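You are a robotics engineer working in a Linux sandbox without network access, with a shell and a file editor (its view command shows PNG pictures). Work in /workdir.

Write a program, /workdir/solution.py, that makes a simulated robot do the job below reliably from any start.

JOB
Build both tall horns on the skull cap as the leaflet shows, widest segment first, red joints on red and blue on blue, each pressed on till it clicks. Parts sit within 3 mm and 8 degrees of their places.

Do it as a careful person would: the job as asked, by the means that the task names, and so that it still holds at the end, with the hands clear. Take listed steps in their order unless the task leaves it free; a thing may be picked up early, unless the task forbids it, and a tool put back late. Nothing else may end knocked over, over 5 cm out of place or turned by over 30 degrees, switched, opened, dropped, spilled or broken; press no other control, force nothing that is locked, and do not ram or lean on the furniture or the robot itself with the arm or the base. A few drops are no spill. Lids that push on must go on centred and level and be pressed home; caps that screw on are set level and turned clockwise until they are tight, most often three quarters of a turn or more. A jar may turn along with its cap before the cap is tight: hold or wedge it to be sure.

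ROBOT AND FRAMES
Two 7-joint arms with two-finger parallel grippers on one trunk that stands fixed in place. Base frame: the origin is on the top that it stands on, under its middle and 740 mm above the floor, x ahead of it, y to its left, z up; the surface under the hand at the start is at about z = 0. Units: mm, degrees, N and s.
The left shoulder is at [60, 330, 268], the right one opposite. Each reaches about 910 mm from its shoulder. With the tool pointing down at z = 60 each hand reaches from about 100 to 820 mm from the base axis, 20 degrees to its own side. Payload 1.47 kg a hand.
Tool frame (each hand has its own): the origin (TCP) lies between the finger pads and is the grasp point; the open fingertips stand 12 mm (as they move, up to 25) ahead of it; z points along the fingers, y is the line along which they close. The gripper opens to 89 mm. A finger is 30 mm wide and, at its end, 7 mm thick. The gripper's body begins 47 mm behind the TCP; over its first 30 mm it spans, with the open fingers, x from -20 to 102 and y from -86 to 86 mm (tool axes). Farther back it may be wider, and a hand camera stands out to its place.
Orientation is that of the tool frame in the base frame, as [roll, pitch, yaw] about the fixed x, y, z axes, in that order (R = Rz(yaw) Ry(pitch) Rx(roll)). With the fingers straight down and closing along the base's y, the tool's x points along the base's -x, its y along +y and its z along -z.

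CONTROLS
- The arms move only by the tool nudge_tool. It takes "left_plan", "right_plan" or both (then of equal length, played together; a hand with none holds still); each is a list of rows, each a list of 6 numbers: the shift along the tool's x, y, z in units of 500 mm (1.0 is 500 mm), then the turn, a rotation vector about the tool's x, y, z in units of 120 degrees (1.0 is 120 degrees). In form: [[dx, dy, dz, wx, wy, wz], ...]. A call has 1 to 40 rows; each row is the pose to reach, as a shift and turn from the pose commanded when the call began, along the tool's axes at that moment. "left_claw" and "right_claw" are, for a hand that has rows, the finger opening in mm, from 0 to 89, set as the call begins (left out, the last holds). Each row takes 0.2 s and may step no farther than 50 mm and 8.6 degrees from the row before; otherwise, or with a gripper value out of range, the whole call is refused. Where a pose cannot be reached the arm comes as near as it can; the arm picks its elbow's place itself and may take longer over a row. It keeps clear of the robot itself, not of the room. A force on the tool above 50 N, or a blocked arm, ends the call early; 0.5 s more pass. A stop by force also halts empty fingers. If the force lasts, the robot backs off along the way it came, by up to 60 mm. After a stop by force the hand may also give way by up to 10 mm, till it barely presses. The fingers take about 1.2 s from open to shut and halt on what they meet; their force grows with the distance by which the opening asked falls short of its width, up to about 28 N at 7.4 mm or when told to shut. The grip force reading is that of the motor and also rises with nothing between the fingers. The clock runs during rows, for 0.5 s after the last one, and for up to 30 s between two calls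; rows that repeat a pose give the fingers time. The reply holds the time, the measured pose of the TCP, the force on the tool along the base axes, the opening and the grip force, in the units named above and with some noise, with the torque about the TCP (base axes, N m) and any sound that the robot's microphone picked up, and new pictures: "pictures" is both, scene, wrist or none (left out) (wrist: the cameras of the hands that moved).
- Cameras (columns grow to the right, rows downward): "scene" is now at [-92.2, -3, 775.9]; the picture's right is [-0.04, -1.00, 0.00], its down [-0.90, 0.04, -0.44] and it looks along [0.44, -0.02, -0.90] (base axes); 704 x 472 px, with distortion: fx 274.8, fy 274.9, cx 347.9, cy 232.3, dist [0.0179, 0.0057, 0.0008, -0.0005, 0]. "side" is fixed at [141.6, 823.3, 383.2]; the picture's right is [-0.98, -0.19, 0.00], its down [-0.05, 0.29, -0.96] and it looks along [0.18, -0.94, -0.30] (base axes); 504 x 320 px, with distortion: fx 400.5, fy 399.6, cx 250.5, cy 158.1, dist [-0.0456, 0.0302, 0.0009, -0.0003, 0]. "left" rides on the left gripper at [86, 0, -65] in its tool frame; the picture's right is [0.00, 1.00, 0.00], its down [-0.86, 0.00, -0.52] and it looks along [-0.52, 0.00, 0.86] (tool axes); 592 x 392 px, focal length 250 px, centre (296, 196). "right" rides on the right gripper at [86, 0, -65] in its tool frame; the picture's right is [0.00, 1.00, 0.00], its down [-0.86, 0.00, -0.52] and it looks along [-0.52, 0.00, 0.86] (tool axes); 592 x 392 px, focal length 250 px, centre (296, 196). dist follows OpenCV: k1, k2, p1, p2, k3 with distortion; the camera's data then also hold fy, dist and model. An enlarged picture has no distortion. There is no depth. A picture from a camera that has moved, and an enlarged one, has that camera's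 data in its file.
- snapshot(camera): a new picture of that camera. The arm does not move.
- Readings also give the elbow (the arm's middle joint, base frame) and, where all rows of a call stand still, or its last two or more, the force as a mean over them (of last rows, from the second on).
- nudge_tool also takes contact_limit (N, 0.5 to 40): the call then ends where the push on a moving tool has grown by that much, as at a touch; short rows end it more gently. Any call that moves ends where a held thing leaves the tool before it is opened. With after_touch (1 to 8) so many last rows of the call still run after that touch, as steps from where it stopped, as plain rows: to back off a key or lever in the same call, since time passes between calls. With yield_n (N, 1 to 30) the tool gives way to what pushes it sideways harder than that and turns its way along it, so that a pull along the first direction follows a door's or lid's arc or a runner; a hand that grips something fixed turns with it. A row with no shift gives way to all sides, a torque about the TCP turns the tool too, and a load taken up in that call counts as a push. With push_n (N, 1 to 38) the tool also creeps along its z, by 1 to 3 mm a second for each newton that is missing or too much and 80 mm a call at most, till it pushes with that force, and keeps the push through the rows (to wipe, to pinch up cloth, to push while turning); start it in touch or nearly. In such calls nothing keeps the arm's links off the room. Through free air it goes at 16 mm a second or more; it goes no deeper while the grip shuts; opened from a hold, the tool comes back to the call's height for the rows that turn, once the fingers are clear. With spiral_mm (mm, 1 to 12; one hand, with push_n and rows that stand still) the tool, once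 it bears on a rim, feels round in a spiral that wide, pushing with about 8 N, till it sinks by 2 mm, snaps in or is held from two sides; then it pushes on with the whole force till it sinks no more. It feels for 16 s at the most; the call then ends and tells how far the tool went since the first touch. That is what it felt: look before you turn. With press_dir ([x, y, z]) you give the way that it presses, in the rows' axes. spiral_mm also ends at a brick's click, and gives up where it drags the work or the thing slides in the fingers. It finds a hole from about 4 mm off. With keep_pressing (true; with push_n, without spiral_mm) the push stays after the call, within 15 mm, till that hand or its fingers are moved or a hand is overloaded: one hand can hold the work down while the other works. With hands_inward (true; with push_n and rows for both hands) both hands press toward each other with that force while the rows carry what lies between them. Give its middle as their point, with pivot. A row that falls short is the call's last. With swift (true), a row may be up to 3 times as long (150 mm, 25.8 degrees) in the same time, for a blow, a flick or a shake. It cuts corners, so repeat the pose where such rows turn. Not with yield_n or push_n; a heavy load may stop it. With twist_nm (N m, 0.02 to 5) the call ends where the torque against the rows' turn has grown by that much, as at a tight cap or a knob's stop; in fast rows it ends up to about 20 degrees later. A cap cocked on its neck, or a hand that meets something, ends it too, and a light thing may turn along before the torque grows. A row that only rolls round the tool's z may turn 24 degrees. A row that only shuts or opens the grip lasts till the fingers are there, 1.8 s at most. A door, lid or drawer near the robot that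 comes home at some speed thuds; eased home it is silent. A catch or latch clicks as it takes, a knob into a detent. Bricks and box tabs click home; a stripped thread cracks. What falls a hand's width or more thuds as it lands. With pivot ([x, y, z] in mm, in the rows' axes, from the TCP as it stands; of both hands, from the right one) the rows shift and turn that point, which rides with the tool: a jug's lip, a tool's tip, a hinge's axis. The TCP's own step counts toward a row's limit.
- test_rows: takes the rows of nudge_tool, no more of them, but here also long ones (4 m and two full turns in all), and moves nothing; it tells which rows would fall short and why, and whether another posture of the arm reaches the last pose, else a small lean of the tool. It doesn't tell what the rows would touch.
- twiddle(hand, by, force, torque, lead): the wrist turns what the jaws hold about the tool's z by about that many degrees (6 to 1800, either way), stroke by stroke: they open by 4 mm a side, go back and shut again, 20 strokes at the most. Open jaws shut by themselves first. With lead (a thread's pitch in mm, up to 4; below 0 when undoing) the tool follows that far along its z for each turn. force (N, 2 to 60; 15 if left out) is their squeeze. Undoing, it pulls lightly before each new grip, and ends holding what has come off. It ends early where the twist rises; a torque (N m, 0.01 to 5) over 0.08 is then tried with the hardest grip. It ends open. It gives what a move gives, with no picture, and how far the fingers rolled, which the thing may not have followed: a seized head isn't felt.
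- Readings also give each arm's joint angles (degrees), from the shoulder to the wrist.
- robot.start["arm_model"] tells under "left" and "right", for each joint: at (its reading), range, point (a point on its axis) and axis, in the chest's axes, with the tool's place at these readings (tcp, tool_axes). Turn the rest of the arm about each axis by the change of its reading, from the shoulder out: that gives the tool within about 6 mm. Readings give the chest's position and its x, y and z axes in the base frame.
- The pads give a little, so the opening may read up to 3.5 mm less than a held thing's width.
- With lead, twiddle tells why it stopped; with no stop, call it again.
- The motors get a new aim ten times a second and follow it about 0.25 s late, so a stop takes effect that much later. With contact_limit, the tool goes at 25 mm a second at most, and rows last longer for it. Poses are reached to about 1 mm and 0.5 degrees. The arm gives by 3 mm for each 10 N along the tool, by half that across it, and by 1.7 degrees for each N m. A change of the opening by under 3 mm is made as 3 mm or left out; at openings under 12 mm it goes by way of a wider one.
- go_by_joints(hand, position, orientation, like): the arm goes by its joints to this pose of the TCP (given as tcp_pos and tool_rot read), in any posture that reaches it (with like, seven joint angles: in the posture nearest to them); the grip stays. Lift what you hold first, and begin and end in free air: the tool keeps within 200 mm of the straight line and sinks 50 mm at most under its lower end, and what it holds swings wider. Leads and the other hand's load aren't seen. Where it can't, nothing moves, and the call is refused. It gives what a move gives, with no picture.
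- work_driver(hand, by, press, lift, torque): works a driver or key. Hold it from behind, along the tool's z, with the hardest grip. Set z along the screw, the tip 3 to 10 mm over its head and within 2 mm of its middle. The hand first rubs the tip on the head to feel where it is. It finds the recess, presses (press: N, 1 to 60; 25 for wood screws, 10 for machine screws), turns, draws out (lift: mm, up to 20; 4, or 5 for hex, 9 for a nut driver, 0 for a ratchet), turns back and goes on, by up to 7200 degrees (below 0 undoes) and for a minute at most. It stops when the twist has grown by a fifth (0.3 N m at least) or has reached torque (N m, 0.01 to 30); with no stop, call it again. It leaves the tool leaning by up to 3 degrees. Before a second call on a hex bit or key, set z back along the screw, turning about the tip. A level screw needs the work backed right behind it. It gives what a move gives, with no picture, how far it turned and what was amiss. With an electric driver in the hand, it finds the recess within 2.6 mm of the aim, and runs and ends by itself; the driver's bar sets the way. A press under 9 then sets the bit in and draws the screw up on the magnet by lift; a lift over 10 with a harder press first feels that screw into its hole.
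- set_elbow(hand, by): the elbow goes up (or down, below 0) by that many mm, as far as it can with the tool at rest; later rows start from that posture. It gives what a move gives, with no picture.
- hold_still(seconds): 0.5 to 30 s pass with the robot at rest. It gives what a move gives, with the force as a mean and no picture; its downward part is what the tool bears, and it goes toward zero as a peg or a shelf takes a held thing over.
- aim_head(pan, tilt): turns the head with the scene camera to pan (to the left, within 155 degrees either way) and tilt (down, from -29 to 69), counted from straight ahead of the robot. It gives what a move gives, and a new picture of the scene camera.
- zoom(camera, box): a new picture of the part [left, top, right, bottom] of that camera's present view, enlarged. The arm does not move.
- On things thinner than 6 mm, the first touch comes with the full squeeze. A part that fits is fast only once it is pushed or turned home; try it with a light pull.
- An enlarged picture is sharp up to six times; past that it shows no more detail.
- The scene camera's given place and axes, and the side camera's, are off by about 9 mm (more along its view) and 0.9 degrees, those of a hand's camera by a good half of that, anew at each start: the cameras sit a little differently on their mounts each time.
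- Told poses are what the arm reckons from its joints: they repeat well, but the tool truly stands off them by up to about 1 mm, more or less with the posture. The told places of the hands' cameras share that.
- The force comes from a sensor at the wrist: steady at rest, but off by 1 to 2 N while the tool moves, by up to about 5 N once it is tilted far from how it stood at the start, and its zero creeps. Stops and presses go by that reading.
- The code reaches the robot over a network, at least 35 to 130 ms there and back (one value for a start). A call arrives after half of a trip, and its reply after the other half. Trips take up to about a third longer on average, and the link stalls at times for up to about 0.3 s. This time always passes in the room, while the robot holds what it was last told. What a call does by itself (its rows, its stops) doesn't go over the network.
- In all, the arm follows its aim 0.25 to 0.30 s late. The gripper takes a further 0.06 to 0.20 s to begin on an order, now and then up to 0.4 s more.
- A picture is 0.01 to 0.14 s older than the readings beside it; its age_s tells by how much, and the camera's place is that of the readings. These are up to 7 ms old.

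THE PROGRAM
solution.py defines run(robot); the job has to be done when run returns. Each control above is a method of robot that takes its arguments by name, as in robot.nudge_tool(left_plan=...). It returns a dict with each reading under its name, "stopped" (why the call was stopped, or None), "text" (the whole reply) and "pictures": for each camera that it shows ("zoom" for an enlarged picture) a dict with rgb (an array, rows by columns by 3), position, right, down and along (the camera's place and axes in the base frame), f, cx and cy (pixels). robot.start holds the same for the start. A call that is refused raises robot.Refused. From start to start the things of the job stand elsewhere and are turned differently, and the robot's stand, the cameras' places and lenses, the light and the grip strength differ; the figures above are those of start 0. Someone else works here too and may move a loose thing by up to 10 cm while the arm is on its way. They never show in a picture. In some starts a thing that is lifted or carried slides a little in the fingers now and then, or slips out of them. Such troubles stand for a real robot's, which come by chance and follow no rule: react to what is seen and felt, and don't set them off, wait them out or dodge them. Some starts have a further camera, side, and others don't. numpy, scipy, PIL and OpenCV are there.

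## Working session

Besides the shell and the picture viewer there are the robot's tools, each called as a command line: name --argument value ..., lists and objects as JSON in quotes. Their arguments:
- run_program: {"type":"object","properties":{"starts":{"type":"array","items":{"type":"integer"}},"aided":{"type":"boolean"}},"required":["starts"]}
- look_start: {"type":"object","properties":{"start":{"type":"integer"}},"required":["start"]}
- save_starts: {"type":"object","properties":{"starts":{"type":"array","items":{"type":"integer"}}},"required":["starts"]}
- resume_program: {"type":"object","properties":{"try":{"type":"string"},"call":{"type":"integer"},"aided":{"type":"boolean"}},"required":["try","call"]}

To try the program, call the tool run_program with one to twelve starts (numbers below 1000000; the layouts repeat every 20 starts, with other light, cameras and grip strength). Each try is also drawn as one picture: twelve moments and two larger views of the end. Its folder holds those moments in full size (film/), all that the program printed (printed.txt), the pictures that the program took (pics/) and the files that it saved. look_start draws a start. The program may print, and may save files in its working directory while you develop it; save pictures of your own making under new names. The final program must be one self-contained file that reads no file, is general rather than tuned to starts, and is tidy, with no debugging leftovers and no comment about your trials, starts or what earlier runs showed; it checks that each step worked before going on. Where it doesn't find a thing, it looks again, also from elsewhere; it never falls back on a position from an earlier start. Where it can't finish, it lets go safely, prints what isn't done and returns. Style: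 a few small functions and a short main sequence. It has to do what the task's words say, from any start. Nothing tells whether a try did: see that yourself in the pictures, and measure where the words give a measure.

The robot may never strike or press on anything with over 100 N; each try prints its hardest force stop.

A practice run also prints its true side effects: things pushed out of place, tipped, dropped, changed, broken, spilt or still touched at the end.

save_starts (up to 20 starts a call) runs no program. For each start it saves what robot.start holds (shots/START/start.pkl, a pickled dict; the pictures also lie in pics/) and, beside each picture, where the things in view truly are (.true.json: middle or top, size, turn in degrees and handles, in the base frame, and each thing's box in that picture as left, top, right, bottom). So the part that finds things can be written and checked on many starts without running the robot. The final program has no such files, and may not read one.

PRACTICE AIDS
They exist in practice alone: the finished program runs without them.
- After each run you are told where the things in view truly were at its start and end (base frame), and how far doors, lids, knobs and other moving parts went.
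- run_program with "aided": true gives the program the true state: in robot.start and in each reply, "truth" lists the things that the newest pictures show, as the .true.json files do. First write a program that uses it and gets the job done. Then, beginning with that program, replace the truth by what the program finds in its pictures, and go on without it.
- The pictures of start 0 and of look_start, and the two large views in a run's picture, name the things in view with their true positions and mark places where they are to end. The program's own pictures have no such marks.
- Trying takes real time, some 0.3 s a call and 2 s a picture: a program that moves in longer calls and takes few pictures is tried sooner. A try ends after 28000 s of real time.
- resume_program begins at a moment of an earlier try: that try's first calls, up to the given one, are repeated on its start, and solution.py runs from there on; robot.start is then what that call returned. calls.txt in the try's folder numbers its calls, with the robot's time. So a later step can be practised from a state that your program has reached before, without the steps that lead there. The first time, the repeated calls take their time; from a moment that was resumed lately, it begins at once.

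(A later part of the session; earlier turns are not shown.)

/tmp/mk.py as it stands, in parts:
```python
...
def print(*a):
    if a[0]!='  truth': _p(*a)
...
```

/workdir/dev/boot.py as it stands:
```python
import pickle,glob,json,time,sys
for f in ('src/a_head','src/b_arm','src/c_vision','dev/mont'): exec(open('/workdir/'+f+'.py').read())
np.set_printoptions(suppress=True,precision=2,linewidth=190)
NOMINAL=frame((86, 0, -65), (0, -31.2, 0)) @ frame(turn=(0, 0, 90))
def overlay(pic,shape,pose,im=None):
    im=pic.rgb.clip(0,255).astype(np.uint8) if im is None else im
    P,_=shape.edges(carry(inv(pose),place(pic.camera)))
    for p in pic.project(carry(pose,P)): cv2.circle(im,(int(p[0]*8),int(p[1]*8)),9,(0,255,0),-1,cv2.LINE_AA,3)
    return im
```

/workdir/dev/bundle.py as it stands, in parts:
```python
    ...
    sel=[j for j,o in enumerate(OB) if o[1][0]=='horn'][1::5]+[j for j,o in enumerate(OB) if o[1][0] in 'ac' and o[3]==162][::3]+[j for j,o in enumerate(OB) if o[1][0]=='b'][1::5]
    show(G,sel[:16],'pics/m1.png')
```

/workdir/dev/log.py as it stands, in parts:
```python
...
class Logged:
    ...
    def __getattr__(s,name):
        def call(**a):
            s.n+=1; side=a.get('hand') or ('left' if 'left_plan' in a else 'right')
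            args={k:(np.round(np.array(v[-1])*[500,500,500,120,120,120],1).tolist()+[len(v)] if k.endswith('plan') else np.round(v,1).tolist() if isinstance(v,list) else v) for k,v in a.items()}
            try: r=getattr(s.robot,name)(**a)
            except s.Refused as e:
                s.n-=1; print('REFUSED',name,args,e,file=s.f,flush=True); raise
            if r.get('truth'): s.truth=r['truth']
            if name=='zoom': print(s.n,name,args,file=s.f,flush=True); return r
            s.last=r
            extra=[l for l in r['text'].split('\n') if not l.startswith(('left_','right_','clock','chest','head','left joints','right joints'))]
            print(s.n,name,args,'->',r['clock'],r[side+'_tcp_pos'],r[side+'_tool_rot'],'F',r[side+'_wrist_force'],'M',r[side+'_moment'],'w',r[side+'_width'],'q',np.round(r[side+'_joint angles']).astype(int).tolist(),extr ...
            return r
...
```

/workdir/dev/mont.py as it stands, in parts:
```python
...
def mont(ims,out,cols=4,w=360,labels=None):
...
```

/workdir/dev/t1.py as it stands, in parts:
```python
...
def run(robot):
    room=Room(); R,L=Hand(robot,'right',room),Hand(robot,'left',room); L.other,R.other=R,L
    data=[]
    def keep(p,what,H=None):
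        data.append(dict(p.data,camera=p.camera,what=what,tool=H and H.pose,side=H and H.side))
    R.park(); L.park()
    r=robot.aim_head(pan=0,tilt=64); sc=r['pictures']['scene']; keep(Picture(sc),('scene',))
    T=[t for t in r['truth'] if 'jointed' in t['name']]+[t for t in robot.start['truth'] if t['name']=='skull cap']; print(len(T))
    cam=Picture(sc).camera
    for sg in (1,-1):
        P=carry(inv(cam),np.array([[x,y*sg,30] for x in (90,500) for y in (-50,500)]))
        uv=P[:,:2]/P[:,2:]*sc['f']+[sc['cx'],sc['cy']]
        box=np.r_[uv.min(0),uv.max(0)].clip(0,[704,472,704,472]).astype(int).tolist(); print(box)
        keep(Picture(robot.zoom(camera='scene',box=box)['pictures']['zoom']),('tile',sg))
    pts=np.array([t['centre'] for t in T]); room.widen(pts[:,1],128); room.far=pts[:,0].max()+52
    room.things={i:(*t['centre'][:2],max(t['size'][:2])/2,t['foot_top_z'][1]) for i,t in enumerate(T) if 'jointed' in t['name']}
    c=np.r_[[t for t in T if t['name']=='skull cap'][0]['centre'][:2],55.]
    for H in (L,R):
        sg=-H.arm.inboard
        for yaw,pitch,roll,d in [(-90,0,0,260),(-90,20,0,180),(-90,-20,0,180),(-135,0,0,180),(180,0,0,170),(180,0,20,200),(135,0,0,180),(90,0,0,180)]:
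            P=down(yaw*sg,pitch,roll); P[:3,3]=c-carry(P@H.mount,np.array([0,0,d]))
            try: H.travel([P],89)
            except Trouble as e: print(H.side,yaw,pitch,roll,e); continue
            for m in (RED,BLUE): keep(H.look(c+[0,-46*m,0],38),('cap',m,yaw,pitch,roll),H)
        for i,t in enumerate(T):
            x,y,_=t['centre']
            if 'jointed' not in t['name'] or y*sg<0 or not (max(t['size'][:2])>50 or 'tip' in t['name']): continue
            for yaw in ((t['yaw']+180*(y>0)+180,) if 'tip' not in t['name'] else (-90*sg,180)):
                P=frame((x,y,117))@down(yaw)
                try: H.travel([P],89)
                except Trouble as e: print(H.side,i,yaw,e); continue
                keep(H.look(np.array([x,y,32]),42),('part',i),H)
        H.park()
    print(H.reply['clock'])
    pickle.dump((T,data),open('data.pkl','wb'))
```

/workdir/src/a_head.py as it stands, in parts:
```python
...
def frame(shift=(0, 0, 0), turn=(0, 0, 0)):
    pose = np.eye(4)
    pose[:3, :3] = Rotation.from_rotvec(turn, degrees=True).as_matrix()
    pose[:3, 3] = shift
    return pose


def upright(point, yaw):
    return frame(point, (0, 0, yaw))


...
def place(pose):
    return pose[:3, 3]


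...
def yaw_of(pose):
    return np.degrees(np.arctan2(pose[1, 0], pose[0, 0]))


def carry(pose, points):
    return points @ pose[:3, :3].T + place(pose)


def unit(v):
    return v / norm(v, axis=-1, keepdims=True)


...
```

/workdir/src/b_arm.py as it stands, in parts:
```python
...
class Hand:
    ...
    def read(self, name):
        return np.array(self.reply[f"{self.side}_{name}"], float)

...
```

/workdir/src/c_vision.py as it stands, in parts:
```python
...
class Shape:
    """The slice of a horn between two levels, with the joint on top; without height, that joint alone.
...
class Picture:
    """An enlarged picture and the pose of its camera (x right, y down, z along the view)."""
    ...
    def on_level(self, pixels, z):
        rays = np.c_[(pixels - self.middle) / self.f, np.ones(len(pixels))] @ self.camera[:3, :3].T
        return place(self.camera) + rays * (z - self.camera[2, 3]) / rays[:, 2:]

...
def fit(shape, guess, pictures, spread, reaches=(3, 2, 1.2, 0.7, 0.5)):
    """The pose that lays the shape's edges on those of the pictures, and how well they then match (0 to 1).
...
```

```bash
cd /workdir && cat >> src/c_vision.py <<'E'


def patches(picture, shape, z):
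    """The middle and radius of each patch of the shape's colour, taken to lie at height z."""
    tint = np.log(picture.rgb + 12) @ np.float32(TINTS[OCHRE if shape.pointed else shape.colour])
    if shape.pointed:
        size = int(32 * picture.f / (picture.camera[2, 3] - z))
        tint = cv2.morphologyEx(tint, cv2.MORPH_TOPHAT, np.ones((size, size)))
    found = []
    for contour in cv2.findContours(np.uint8(tint > 1), cv2.RETR_EXTERNAL, cv2.CHAIN_APPROX_NONE)[0]:
        rim = np.float32(picture.on_level(contour[:, 0], z)[:, :2])
        moments = cv2.moments(rim)
        if moments["m00"] > 100:
            found.append((np.array([moments["m10"] / moments["m00"], moments["m01"] / moments["m00"], z]), np.sqrt(moments["m00"] / np.pi)))
    return found
E
sed -i 's/^RED, BLUE = -1, 1 .*/RED, OCHRE, BLUE = -1, 0, 1     # red and blue are also the signs by which the horns are mirrored\nTINTS = {RED: (2, -3, 1), OCHRE: (0, 4, -4), BLUE: (-1.7, -1.7, 3.4)}      # weights of log R, G, B; over 1 on that colour/' src/a_head.py
cat > /tmp/c3.py <<'E'
exec(open('dev/boot.py').read())
for f in sorted(glob.glob('runs/020_*/data.pkl')):
    T,D=pickle.load(open(f,'rb')); print(f)
    for c,lv in ((RED,0),(BLUE,0),(RED,6)):
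        sh=Shape(c,lv,1 if lv==0 else 8); o=[]
        for z in D[1:3]:
            p=Picture(z,z['camera']); o+=[(round(r,1),*q[:2].round().astype(int).tolist()) for q,r in patches(p,sh,9.4+sh.anchor[2])]
        print('  ',[tuple(map(float,v[:1]))+v[1:] for v in sorted(o)[::-1]])
print([round(Shape(1,k,k).face,1) for k in range(7)])
E
python3 /tmp/c3.py
```

```text
runs/020_start1/data.pkl
   [(24.2, 257, 31), (24.1, 257, 31), (21.6, 351, 220), (19.4, 264, 273), (17.2, 186, 161), (14.4, 355, 311), (11.9, 192, 250), (8.8, 348, 142)]
   [(24.1, 256, -61), (21.7, 260, -299), (19.2, 346, -166), (17.0, 344, -342), (14.6, 265, -218), (13.8, 294, 417), (13.2, 256, -47), (11.7, 349, -263), (10.6, 492, 556), (9.0, 184, -280)]
   [(49.7, 471, -184), (16.4, 339, 297), (15.4, 178, 236), (15.3, 306, 507), (15.2, 338, -246), (15.1, 254, -199), (14.7, 272, 174), (14.1, 189, -184), (13.3, 337, 130), (13.3, 174, -265), (12.7, 178, 143), (12.0, 334, -321), (10.3, 209, 468), (9.5, 523, 572), (8.2, 372, -171), (8.2, 299, 423), (7.1, 278, -344), (6.9, 372, -344), (6.6, 371, -270), (6.3, 259, 367), (6.2, 225, 370), (6.0, 477, 38), (6.0, 477, 38)]
runs/020_start14/data.pkl
   [(25.5, 287, 45), (22.9, 383, 244), (21.8, 287, 40), (20.4, 290, 297), (17.9, 210, 180), (15.3, 387, 339), (12.5, 216, 272), (9.3, 381, 163)]
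   [(25.1, 287, -50), (22.6, 295, -298), (20.2, 384, -158), (19.1, 287, -41), (17.9, 384, -342), (15.1, 298, -214), (14.2, 321, 448), (12.3, 388, -260), (9.2, 214, -278), (5.8, 522, 595)]
   [(24.7, 506, -174), (18.2, 369, 322), (16.3, 201, 257), (16.2, 332, 543), (16.0, 376, -242), (15.8, 287, -194), (15.6, 301, 195), (14.9, 218, -179), (14.6, 200, 160), (14.3, 370, 150), (13.8, 204, -263), (11.2, 376, -320), (8.6, 326, 454), (7.9, 479, 25), (7.8, 479, 25), (7.1, 414, -346), (6.8, 231, 510), (6.2, 284, 393), (6.0, 338, 392), (5.9, 410, -179)]
runs/020_start2/data.pkl
   [(25.3, 252, 41), (23.0, 252, 37), (22.6, 348, 237), (20.3, 258, 291), (17.9, 178, 175), (15.2, 352, 330), (12.6, 185, 267), (9.5, 346, 156)]
   [(24.3, 252, -53), (22.0, 258, -299), (19.4, 345, -160), (17.2, 344, -341), (16.7, 252, -43), (14.7, 262, -215), (13.6, 288, 440), (11.8, 349, -260), (10.3, 493, 585), (8.9, 179, -278)]
   [(52.1, 473, -99), (18.9, 197, 469), (17.9, 476, -51), (17.0, 517, 611), (15.9, 300, 533), (15.8, 337, -243), (15.7, 251, -195), (15.7, 170, 252), (15.3, 267, 189), (14.8, 337, 316), (14.7, 183, -181), (14.3, 332, -321), (13.9, 335, 144), (13.8, 169, -263), (12.9, 170, 156), (8.9, 372, -167), (8.8, 294, 446), (7.8, 253, 387), (7.7, 446, 104), (7.5, 217, 390), (7.2, 372, -344), (7.0, 372, -269), (6.7, 500, 131), (6.2, 302, 385), (5.9, 498, 85)]
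runs/020_start3/data.pkl
   [(25.0, 274, 27), (25.0, 274, 27), (22.4, 368, 221), (20.0, 277, 274), (17.6, 199, 160), (15.0, 371, 313), (12.3, 205, 249), (9.3, 367, 142)]
   [(24.9, 275, -67), (22.6, 283, -313), (20.1, 371, -175), (17.9, 372, -358), (15.2, 287, -229), (13.9, 306, 420), (12.4, 376, -276), (10.6, 509, 564), (9.6, 275, -49), (9.3, 203, -293)]
   [(52.2, 491, -145), (16.5, 355, 299), (16.0, 364, -258), (15.9, 275, -210), (15.8, 359, -338), (15.8, 190, 235), (15.6, 317, 511), (15.3, 288, 174), (14.7, 208, -195), (14.4, 190, 140), (13.9, 356, 129), (13.7, 193, -278), (12.7, 217, 458), (10.1, 270, 257), (8.9, 399, -181), (8.6, 312, 426), (7.5, 354, -161), (7.4, 399, -283), (6.8, 401, -362), (6.6, 494, 85), (6.1, 446, 41), (5.8, 530, 573), (5.7, 446, 41)]
runs/020_start7/data.pkl
   [(24.4, 316, -74), (21.9, 405, 121), (19.6, 316, 172), (17.3, 240, 58), (14.6, 407, 212), (12.0, 245, 147), (10.2, 241, 48), (9.0, 404, 42), (9.0, 404, 42)]
   [(23.8, 318, -167), (21.5, 327, -405), (19.1, 411, -268), (16.9, 413, -446), (14.3, 329, -323), (13.4, 344, 314), (11.5, 416, -366), (8.7, 249, -386)]
   [(28.6, 231, 474), (19.4, 509, -203), (18.4, 234, -377), (17.6, 390, 198), (16.9, 388, 568), (16.6, 318, -303), (16.4, 405, -348), (15.3, 355, 401), (15.3, 230, 134), (15.2, 328, 73), (15.1, 253, -290), (14.7, 343, -449), (14.3, 403, -427), (13.3, 393, 32), (13.3, 393, 32), (12.8, 230, 40), (12.6, 322, 558), (12.6, 230, 39), (9.9, 347, 471), (8.4, 511, -8), (8.2, 512, -7), (8.1, 350, 318), (8.1, 304, 157), (6.1, 439, -377), (6.0, 436, -290)]
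runs/020_start8/data.pkl
   [(25.1, 316, -12), (25.0, 316, -12), (22.6, 410, 187), (20.3, 319, 240), (17.9, 239, 123), (15.2, 414, 281), (12.6, 245, 215), (9.4, 408, 106)]
   [(24.7, 316, -107), (22.3, 322, -352), (19.8, 410, -213), (17.6, 410, -395), (15.0, 326, -268), (14.4, 350, 389), (12.0, 414, -313), (9.1, 242, -332)]
   [(22.4, 506, -81), (16.6, 510, -41), (16.6, 402, -295), (16.5, 314, -248), (16.2, 362, 481), (15.6, 330, 138), (15.6, 229, 201), (15.1, 247, -234), (15.0, 225, 528), (14.5, 232, -316), (14.3, 398, 268), (13.8, 396, 94), (13.8, 338, -397), (10.3, 355, 553), (10.2, 399, -379), (9.1, 276, 341), (9.1, 238, 99), (9.0, 312, 338), (8.6, 356, 394), (8.0, 500, 120), (7.1, 387, 581), (6.0, 361, 338), (5.8, 436, -235), (5.7, 219, 119), (5.7, 218, 496)]
[24.1, np.float64(22.9), np.float64(20.7), np.float64(18.4), np.float64(15.9), np.float64(13.2), np.float64(10.3)]
```

```bash
cd /workdir && python3 - <<'E'
s=open('src/c_vision.py').read()
i=s.index('def patches')
s=s[:i]+'''def patches(picture, shape, z):
    """The middle and radius of each whole, solid patch of the shape's colour, taken to lie at height z."""
    pixel = norm(picture.on_level(np.array(picture.rgb.shape[1::-1])[None] / 2, z) - place(picture.camera)) / picture.f
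    tint = np.log(picture.rgb + 12) @ np.float32(TINTS[OCHRE if shape.pointed else shape.colour])
    if shape.pointed:
        tint = cv2.morphologyEx(tint, cv2.MORPH_TOPHAT, np.ones((int(32 / pixel),) * 2))
    found = []
    for contour in cv2.findContours(np.uint8(tint > 1), cv2.RETR_EXTERNAL, cv2.CHAIN_APPROX_NONE)[0]:
        rim = np.float32(picture.on_level(contour[:, 0], z)[:, :2])
        area, x, y = (cv2.moments(rim)[key] for key in ("m00", "m10", "m01"))
        if area > 100 and contour.min() > 0 and (contour < np.array(tint.shape[::-1]) - 1).all():
            found.append((np.array([x / area, y / area, z]), np.sqrt(area / np.pi) + pixel))
    return found


def recognise(shape, anchor, picture, spread, yaws=range(0, 360, 20)):
    """The best fit of a standing shape whose patch of colour lies at the anchor, whichever way it is turned."""
    tries = [fit(shape, upright(anchor, yaw) @ frame(-shape.anchor), [picture], spread, (4, 2.5, 1.5, 0.8)) for yaw in yaws]
    return fit(shape, max(tries, key=lambda found: found[1])[0], [picture], spread, (1.2, 0.7, 0.5))
'''
open('src/c_vision.py','w').write(s)
E
cat > /tmp/c4.py <<'E'
exec(open('dev/boot.py').read())
CAL={}
def calib(D,side,sel=None,verbose=True):
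    obs=[]
    for z in D:
        if z['what'][0]!='cap' or z['side']!=side or (sel and z['what'][2:] not in sel): continue
        c=z['what'][1]; p=Picture(z,z['camera']); sh=Shape(c,0,0); pa=patches(p,sh,55.4)
        if not pa: print('none',z['what']); continue
        a,r=max(pa,key=lambda v:v[1]); cam=place(p.camera); a=cam+(a-cam)*sh.face/r
        pose,m=fit(sh,upright(a,-90*c),[p],(5,5,10,.3,.3,5))
        obs.append((z['tool'],c,carry(inv(p.camera),place(pose)),m,(yaw_of(pose)+90*c+180)%360-180))
    def res(x):
        M=NOMINAL@frame(x[:3],x[3:6]); r=[]
        for tool,c,l,m,y in obs:
            d=carry(inv(tool@M),x[6:9] if c==RED else x[9:])-l; u=unit(l); r.append(d-0.7*u*(d@u))
        return np.r_[np.ravel(r),x[:3]/100,x[3:6]/10]
    x=least_squares(res,np.r_[np.zeros(6),260,36,55,260,-56,55],loss='soft_l1',f_scale=.3).x
    r=res(x)[:-6].reshape(-1,3)
    if verbose: print(side,x,'rms',r.std(0),'max',np.abs(r).max().round(2),'match',np.round([min(o[3] for o in obs),np.mean([o[3] for o in obs])],2),'yaw',np.round([np.mean([o[4] for o in obs]),np.std([o[4] for o in obs])],1))
    return x
for f in sorted(glob.glob('runs/020_*/data.pkl')):
    T,D=pickle.load(open(f,'rb')); print(f)
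    for side in ('left','right'):
        x=calib(D,side); CAL[f,side]=x
        print('    ',calib(D,side,[(-90,0,0),(-90,20,0),(180,0,0),(180,0,20),(90,0,0)],False)-x)
pickle.dump(CAL,open('dev/cal20.pkl','wb'))
E
time python3 /tmp/c4.py
```

```text
runs/020_start1/data.pkl
left [  0.92   3.75  -0.24   0.63  -0.36   0.75 259.69  35.89  54.49 259.32 -56.22  55.09] rms [0.11 0.16 0.68] max 2.75 match [0.28 0.62] yaw [0.  0.4]
     [ 0.33  0.04 -0.18 -0.01 -0.09  0.25  0.18 -0.08  0.12 -0.31 -0.09 -0.02]
right [ -1.23  -3.71 -12.81   0.16  -0.12  -0.34 259.92  36.09  55.31 260.06 -56.09  55.14] rms [0.06 0.11 0.52] max 2.11 match [0.32 0.63] yaw [-0.1  0.2]
     [-0.07 -0.21 -0.12 -0.06  0.01 -0.09 -0.09  0.04 -0.01  0.12 -0.02  0.11]
runs/020_start14/data.pkl
left [  1.83   1.11   5.05   0.21  -0.35  -0.   260.34  36.37  54.91 260.   -55.83  55.07] rms [0.11 0.15 0.49] max 1.98 match [0.3  0.63] yaw [0.1 0.4]
     [-0.34 -0.01  0.3   0.05  0.09 -0.49 -0.33  0.07 -0.31  0.43  0.03 -0.54]
right [  3.    -0.19  -6.5   -0.35  -0.42   0.31 259.76  36.11  54.73 260.23 -56.09  54.49] rms [0.06 0.07 0.2 ] max 0.73 match [0.39 0.64] yaw [0.1 0.3]
     [ 0.11 -0.01  0.09  0.01 -0.02  0.23  0.16  0.   -0.29 -0.15 -0.02 -0.11]
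runs/020_start2/data.pkl
left [ -1.47  -2.85   2.68   0.23  -0.35   0.22 260.15  36.21  55.16 259.52 -56.03  55.35] rms [0.07 0.13 0.39] max 1.57 match [0.28 0.63] yaw [-0.1  0.4]
     [-0.29 -0.02  0.14  0.04  0.07 -0.71 -0.54  0.1  -0.16  0.57  0.05 -0.54]
right [  17.66   -0.57 -119.84   -1.24   -1.93  -12.79  249.54   67.22   65.36  274.17  -84.03   53.76] rms [ 4.19  6.26 46.87] max 127.94 match [0.03 0.22] yaw [0.  0.3]
     [ 11.35  22.69 -13.04   2.84  -1.93   8.36  13.26  -2.39   7.79  -9.33   1.91  14.78]
runs/020_start3/data.pkl
left [  1.12   0.72  -1.08   0.21  -0.03   0.06 260.36  36.56  55.92 260.58 -55.58  56.31] rms [0.09 0.15 0.56] max 2.28 match [0.32 0.64] yaw [-0.1  0.4]
     [ 0.11 -0.03 -0.2  -0.03 -0.03 -0.21 -0.15 -0.05  0.26  0.13 -0.1   0.01]
right [  0.09   4.09  -8.93  -0.51   0.48  -0.12 259.93  36.23  55.16 260.57 -56.12  54.85] rms [0.12 0.14 0.33] max 1.29 match [0.33 0.65] yaw [-0.   0.4]
     [ 0.24 -0.19 -0.05 -0.03 -0.08  0.58  0.52 -0.03 -0.27 -0.37 -0.08  0.1 ]
runs/020_start7/data.pkl
left [  -1.78   -0.39   -2.53   -0.05 -359.79   -0.    309.36  -64.48   55.7   308.89 -156.6    55.87] rms [0.09 0.21 0.6 ] max 2.43 match [0.32 0.61] yaw [-0.2  0.5]
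     [ -0.11   0.62   0.41   0.31 360.01  -0.11  -0.1    0.14  -0.49   0.     0.19  -0.72]
right [  -4.48    0.23   -1.32 -359.78   -0.      0.    309.67  -63.75   55.04  309.91 -155.85   54.83] rms [0.12 0.1  0.54] max 2.2 match [0.31 0.64] yaw [0.1 0.4]
     [ 0.05  0.04  0.29  0.05 -0.02 -0.   -0.09 -0.01 -0.44 -0.07 -0.03 -0.35]
runs/020_start8/data.pkl
left [  -1.24   -4.02   -0.3    -0.27   -0.24    0.59  310.94  -13.62   55.6   309.69 -105.96   55.78] rms [0.11 0.11 0.34] max 1.34 match [0.35 0.68] yaw [-0.   0.3]
     [-0.42 -0.19 -0.24 -0.07  0.1  -0.41 -0.26 -0.01  0.25  0.39 -0.06  0.05]
right [   0.66    3.35   -4.71    0.39    0.51   -0.46  309.4   -13.56   55.81  310.18 -105.62   55.45] rms [0.11 0.1  0.64] max 2.62 match [0.27 0.59] yaw [-0.1  0.5]
     [ 0.2  -0.06  0.08  0.01 -0.05  0.55  0.46 -0.04 -0.38 -0.37 -0.07 -0.04]
real	0m5.790s
user	0m5.847s
sys	0m0.180s
```

```bash
cd /workdir && cat > /tmp/c5.py <<'E'
exec(open('dev/boot.py').read())
ims=[];lab=[]
for f,side in (('runs/020_start2/data.pkl','right'),('runs/020_start1/data.pkl','left')):
    T,D=pickle.load(open(f,'rb'))
    for z in [z for z in D if z['what'][0]=='cap' and z['side']==side][(4 if side=='right' else 0):]:
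        c=z['what'][1]; p=Picture(z,z['camera']); sh=Shape(c,0,0); pa=patches(p,sh,55.4)
        if not pa: ims.append(z['rgb']); lab.append('none'); continue
        a,r=max(pa,key=lambda v:v[1]); cam=place(p.camera); a=cam+(a-cam)*sh.face/r
        pose,m=fit(sh,upright(a,-90*c),[p],(5,5,10,.3,.3,5))
        ims.append(overlay(p,sh,pose)); lab.append((z['what'][2:],round(float(r),1),round(float(m),2)))
ims+=[cv2.imread('shots/2/pics/000_right.png')[...,::-1],cv2.imread('shots/2/pics/000_left.png')[...,::-1]]; lab+=['','']
mont(ims,'pics/m1.png',6,300,lab)
E
python3 /tmp/c5.py
```

```text
(no output)
```

View /workdir/pics/m1.png

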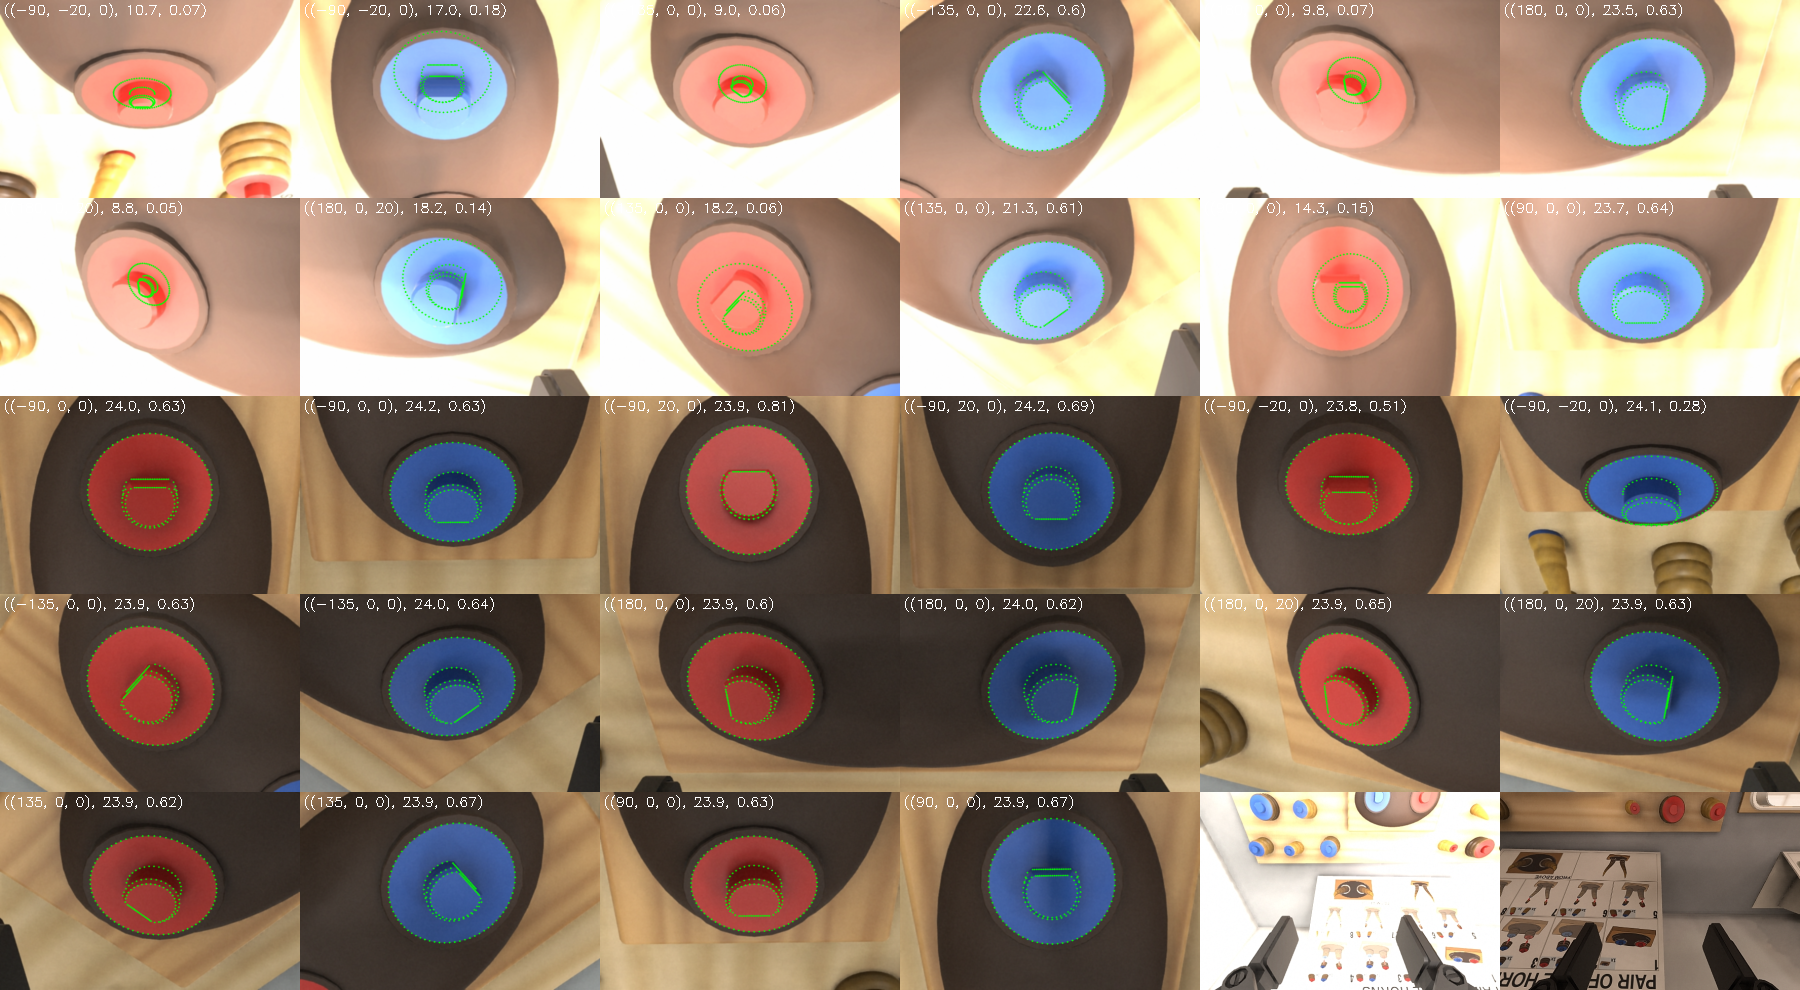

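save_starts --starts '[20,21,22,23,24,25,26,27,28,29,30,31,32,33,34,35,36,37,38,39]'

```text
shots/20: start.pkl, pics/000_scene.true.json, pics/000_right.true.json, pics/000_left.true.json, pics/000_side.true.json
shots/21: start.pkl, pics/000_scene.true.json, pics/000_right.true.json, pics/000_left.true.json, pics/000_side.true.json
shots/22: start.pkl, pics/000_scene.true.json, pics/000_right.true.json, pics/000_left.true.json, pics/000_side.true.json
shots/23: start.pkl, pics/000_scene.true.json, pics/000_right.true.json, pics/000_left.true.json, pics/000_side.true.json
shots/24: start.pkl, pics/000_scene.true.json, pics/000_right.true.json, pics/000_left.true.json, pics/000_side.true.json
shots/25: start.pkl, pics/000_scene.true.json, pics/000_right.true.json, pics/000_left.true.json, pics/000_side.true.json
shots/26: start.pkl, pics/000_scene.true.json, pics/000_right.true.json, pics/000_left.true.json, pics/000_side.true.json
shots/27: start.pkl, pics/000_scene.true.json, pics/000_right.true.json, pics/000_left.true.json, pics/000_side.true.json
shots/28: start.pkl, pics/000_scene.true.json, pics/000_right.true.json, pics/000_left.true.json, pics/000_side.true.json
shots/29: start.pkl, pics/000_scene.true.json, pics/000_right.true.json, pics/000_left.true.json, pics/000_side.true.json
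shots/30: start.pkl, pics/000_scene.true.json, pics/000_right.true.json, pics/000_left.true.json, pics/000_side.true.json
shots/31: start.pkl, pics/000_scene.true.json, pics/000_right.true.json, pics/000_left.true.json, pics/000_side.true.json
shots/32: start.pkl, pics/000_scene.true.json, pics/000_right.true.json, pics/000_left.true.json, pics/000_side.true.json
shots/33: start.pkl, pics/000_scene.true.json, pics/000_right.true.json, pics/000_left.true.json, pics/000_side.true.json
shots/34: start.pkl, pics/000_scene.true.json, pics/000_right.true.json, pics/000_left.true.json, pics/000_side.true.json
shots/35: start.pkl, pics/000_scene.true.json, pics/000_right.true.json, pics/000_left.true.json, pics/000_side.true.json
shots/36: start.pkl, pics/000_scene.true.json, pics/000_right.true.json, pics/000_left.true.json, pics/000_side.true.json
shots/37: start.pkl, pics/000_scene.true.json, pics/000_right.true.json, pics/000_left.true.json, pics/000_side.true.json
shots/38: start.pkl, pics/000_scene.true.json, pics/000_right.true.json, pics/000_left.true.json, pics/000_side.true.json
shots/39: start.pkl, pics/000_scene.true.json, pics/000_right.true.json, pics/000_left.true.json, pics/000_side.true.json
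```

save_starts --starts '[40,41,42,43,44,45,46,47,48,49,50,51,52,53,54,55,56,57,58,59]'

```text
shots/40: start.pkl, pics/000_scene.true.json, pics/000_right.true.json, pics/000_left.true.json, pics/000_side.true.json
shots/41: start.pkl, pics/000_scene.true.json, pics/000_right.true.json, pics/000_left.true.json, pics/000_side.true.json
shots/42: start.pkl, pics/000_scene.true.json, pics/000_right.true.json, pics/000_left.true.json, pics/000_side.true.json
shots/43: start.pkl, pics/000_scene.true.json, pics/000_right.true.json, pics/000_left.true.json, pics/000_side.true.json
shots/44: start.pkl, pics/000_scene.true.json, pics/000_right.true.json, pics/000_left.true.json, pics/000_side.true.json
shots/45: start.pkl, pics/000_scene.true.json, pics/000_right.true.json, pics/000_left.true.json, pics/000_side.true.json
shots/46: start.pkl, pics/000_scene.true.json, pics/000_right.true.json, pics/000_left.true.json, pics/000_side.true.json
shots/47: start.pkl, pics/000_scene.true.json, pics/000_right.true.json, pics/000_left.true.json, pics/000_side.true.json
shots/48: start.pkl, pics/000_scene.true.json, pics/000_right.true.json, pics/000_left.true.json, pics/000_side.true.json
shots/49: start.pkl, pics/000_scene.true.json, pics/000_right.true.json, pics/000_left.true.json, pics/000_side.true.json
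shots/50: start.pkl, pics/000_scene.true.json, pics/000_right.true.json, pics/000_left.true.json, pics/000_side.true.json
shots/51: start.pkl, pics/000_scene.true.json, pics/000_right.true.json, pics/000_left.true.json, pics/000_side.true.json
shots/52: start.pkl, pics/000_scene.true.json, pics/000_right.true.json, pics/000_left.true.json, pics/000_side.true.json
shots/53: start.pkl, pics/000_scene.true.json, pics/000_right.true.json, pics/000_left.true.json, pics/000_side.true.json
shots/54: start.pkl, pics/000_scene.true.json, pics/000_right.true.json, pics/000_left.true.json, pics/000_side.true.json
shots/55: start.pkl, pics/000_scene.true.json, pics/000_right.true.json, pics/000_left.true.json, pics/000_side.true.json
shots/56: start.pkl, pics/000_scene.true.json, pics/000_right.true.json, pics/000_left.true.json, pics/000_side.true.json
shots/57: start.pkl, pics/000_scene.true.json, pics/000_right.true.json, pics/000_left.true.json, pics/000_side.true.json
shots/58: start.pkl, pics/000_scene.true.json, pics/000_right.true.json, pics/000_left.true.json, pics/000_side.true.json
shots/59: start.pkl, pics/000_scene.true.json, pics/000_right.true.json, pics/000_left.true.json, pics/000_side.true.json
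```

```bash
cd /workdir && cat > /tmp/c6.py <<'E'
exec(open('dev/boot.py').read())
S=[]
for i in range(60):
    s=pickle.load(open(f'shots/{i}/start.pkl','rb'))
    for cam in ('scene','left','right'):
        im=s['pictures'][cam]['rgb']; m=im.reshape(-1,3).mean(0); g=im.mean(2).astype(np.float32)
        S.append((i,cam,m.mean(),m[0]/m[2],np.median(np.abs(g-cv2.blur(g,(3,3)))),im))
ims=[];lab=[]
for key,sl in ((2,slice(0,6)),(2,slice(-12,None)),(3,slice(0,3)),(3,slice(-3,None)),(4,slice(-6,None))):
    for s in sorted(S,key=lambda s:s[key])[sl]: ims.append(s[5]); lab.append((s[0],s[1],int(s[2]),round(float(s[3]),2),round(float(s[4]),1)))
mont(ims,'pics/m1.png',6,300,lab); print(lab)
print(np.percentile([s[2] for s in S if s[1]=='scene'],[0,5,50,95,100]))
E
python3 /tmp/c6.py
```

```text
[(45, 'right', 84, 1.35, 0.6), (47, 'right', 87, 1.11, 0.8), (10, 'right', 87, 1.18, 0.8), (45, 'left', 94, 1.36, 1.4), (30, 'right', 94, 1.33, 0.8), (3, 'right', 95, 1.07, 1.4), (39, 'scene', 149, 1.31, 0.7), (1, 'left', 149, 1.17, 1.4), (42, 'scene', 150, 1.12, 1.2), (42, 'left', 151, 1.17, 1.2), (43, 'scene', 151, 1.12, 0.6), (11, 'scene', 153, 1.16, 0.6), (11, 'right', 154, 1.16, 1.0), (11, 'left', 154, 1.32, 0.4), (58, 'left', 155, 1.15, 1.1), (24, 'left', 156, 1.13, 0.9), (2, 'right', 220, 1.08, 0.4), (25, 'scene', 235, 1.07, 0.7), (48, 'scene', 136, 0.98, 0.5), (53, 'scene', 137, 0.99, 1.4), (51, 'scene', 125, 0.99, 0.5), (7, 'left', 116, 1.43, 0.6), (33, 'right', 115, 1.48, 0.6), (25, 'right', 114, 1.52, 1.1), (45, 'left', 94, 1.36, 1.4), (52, 'right', 102, 1.24, 1.4), (49, 'scene', 134, 1.07, 1.5), (53, 'right', 124, 1.08, 1.5), (14, 'left', 139, 1.15, 1.6), (15, 'left', 132, 1.19, 1.7)]
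[106.77 113.19 129.46 151.   235.07]
```

View /workdir/pics/m1.png

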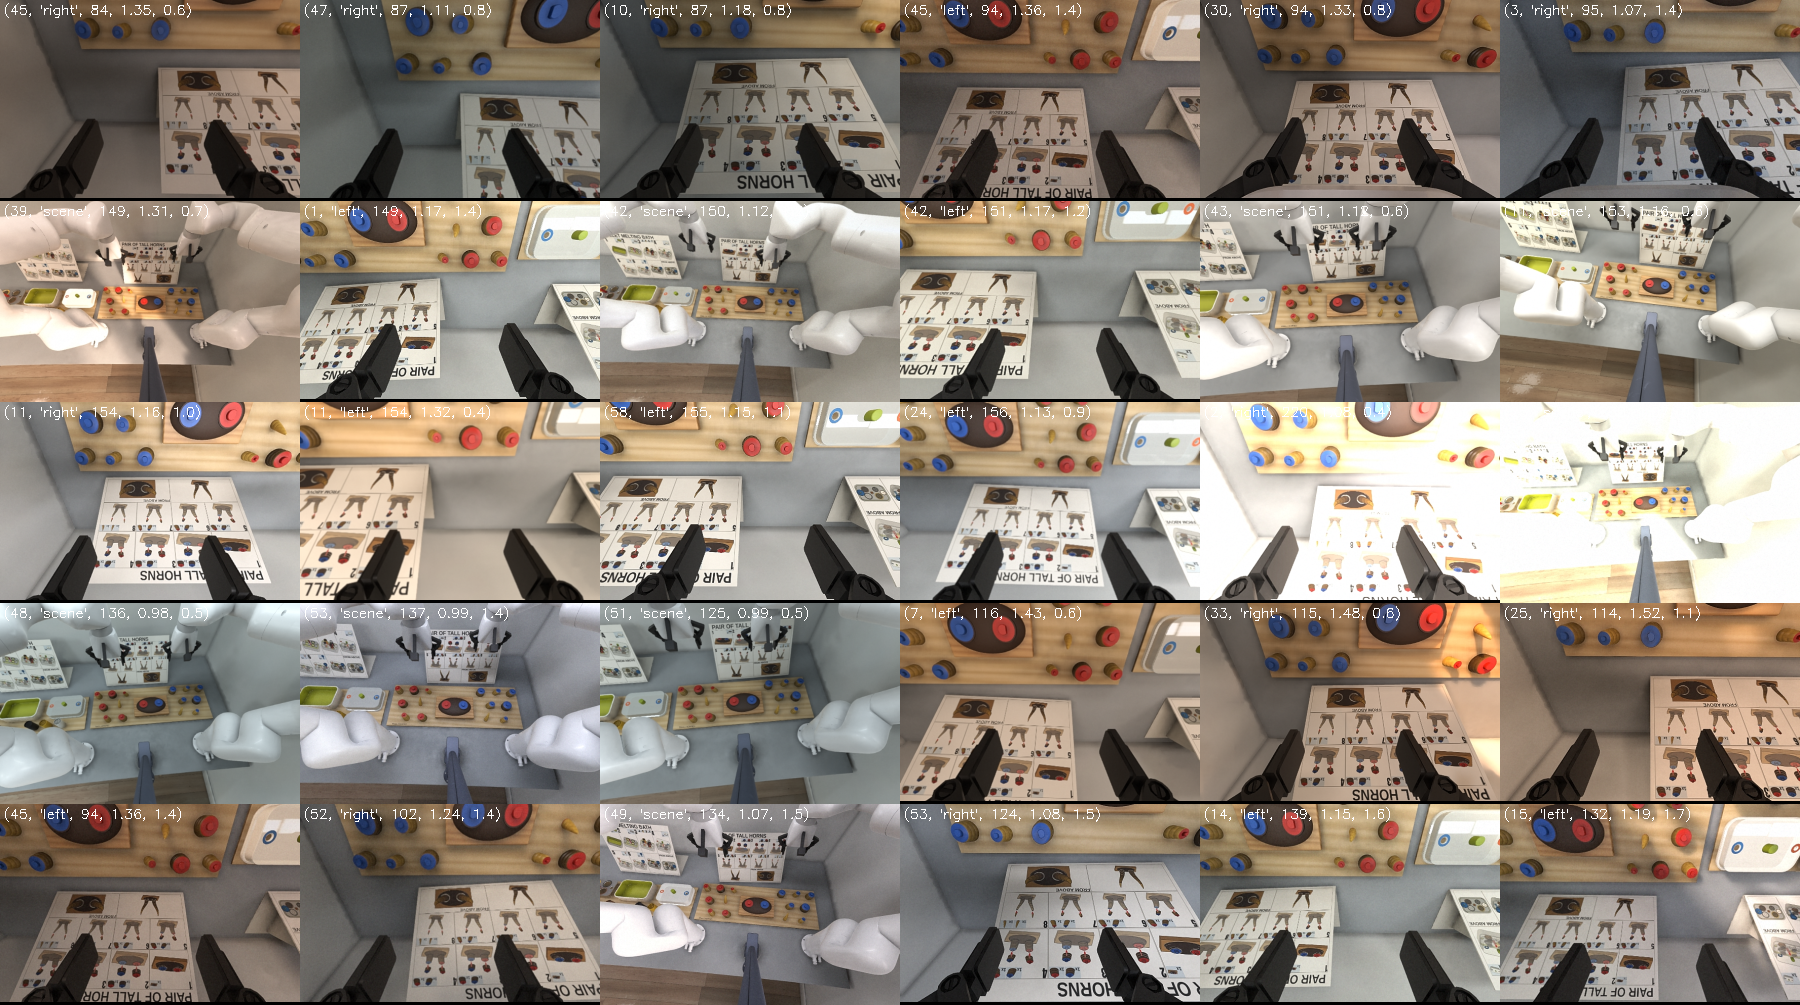

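```bash
cd /workdir && python3 - <<'E'
s=open('src/c_vision.py').read()
i=s.index('def patches'); j=s.index('def recognise')
s=s[:i]+'''def patches(picture, shape, z):
    """The middle and radius of each sharp, solid patch of the shape's colour, taken to lie at height z."""
    size = np.array(picture.rgb.shape[1::-1])
    pixel = norm(picture.on_level(size[None] / 2, z) - place(picture.camera)) / picture.f
    tint = np.log(picture.rgb + 12) @ np.float32(TINTS[OCHRE if shape.pointed else shape.colour])
    if shape.pointed:
        tint = cv2.morphologyEx(tint, cv2.MORPH_TOPHAT, np.ones((int(32 / pixel),) * 2))
    slope = np.hypot(*np.gradient(tint))
    found, kept = [], []
    for threshold in np.geomspace(0.08, 1.0, 16):
        for contour in cv2.findContours(np.uint8(tint > threshold), cv2.RETR_LIST, cv2.CHAIN_APPROX_NONE)[0]:
            pixels = contour[:, 0]
            if len(pixels) < 35 / pixel or pixels.min() == 0 or (pixels == size - 1).any():
                continue
            rim = np.float32(picture.on_level(pixels, z)[:, :2])
            area, x, y = (cv2.moments(rim)[key] for key in ("m00", "m10", "m01"))
            hull = 1.15 * cv2.contourArea(cv2.convexHull(rim)) if shape.pointed else 3.14 * cv2.minEnclosingCircle(rim)[1] ** 2
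            if max(150, 0.72 * hull) < area < 2500 and tint[tuple(np.int32(pixels.mean(0))[::-1])] > threshold:
                sharpness = np.percentile(slope[pixels[:, 1], pixels[:, 0]], 25)
                found.append((sharpness, np.array([x / area, y / area, z]), np.sqrt(area / np.pi) + pixel / 2))
    for sharpness, middle, radius in sorted(found, key=lambda patch: -patch[0] * patch[2]):
        if sharpness > 0.008 and all(norm(middle - other) > max(radius, size) for other, size, _ in kept):
            kept.append((middle, radius, sharpness))
    return kept


'''+s[j:]
open('src/c_vision.py','w').write(s)
E
sed -i 's/^TINTS = .*/TINTS = {RED: (1, -1.5, 0.5), OCHRE: (0, 1, -1), BLUE: (-0.5, -0.5, 1)}      # weights of log R, G, B/' src/a_head.py
python3 - <<'E'
s=open('/workdir/dev/t1.py').read()
s=s.replace("data.append(dict(p.data,","data.append(dict(robot.lastpic,")
s=s.replace("sc=r['pictures']['scene'];","sc=robot.lastpic=r['pictures']['scene'];")
s=s.replace("(-90,-20,0,180),(-135,0,0,180),(180,0,0,170),(180,0,20,200),(135,0,0,180),(90,0,0,180)","(180,0,0,170),(180,15,20,200),(180,15,-20,200),(90,0,0,180)")
s=s.replace("    c=np.r_[[t for t in T if t['name']=='skull cap'][0]['centre'][:2],55.]\n","    c=np.r_[[t for t in T if t['name']=='skull cap'][0]['centre'][:2],55.]\n    room.things.update({('cap',k):(c[0],c[1]+k*45,70,32) for k in (-1,0,1)}); room.things.update({('j',k):(c[0],c[1]+k*46,30,65) for k in (-1,1)})\n")
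s=s.replace("(max(t['size'][:2])>50 or 'tip' in t['name'])","(max(t['size'][:2])>53 or 'tip' in t['name'] or (t['size'][0]<36 and x>300))")
open('/workdir/dev/t1.py','w').write(s)
s=open('/workdir/dev/log.py').read()
s=s.replace("if name=='zoom': print","if name=='zoom': s.lastpic=r['pictures']['zoom']; print")
open('/workdir/dev/log.py','w').write(s)
E
cat src/a_head.py src/b_arm.py src/c_vision.py dev/t1.py dev/log.py > solution.py
```

```text
(no output)
```

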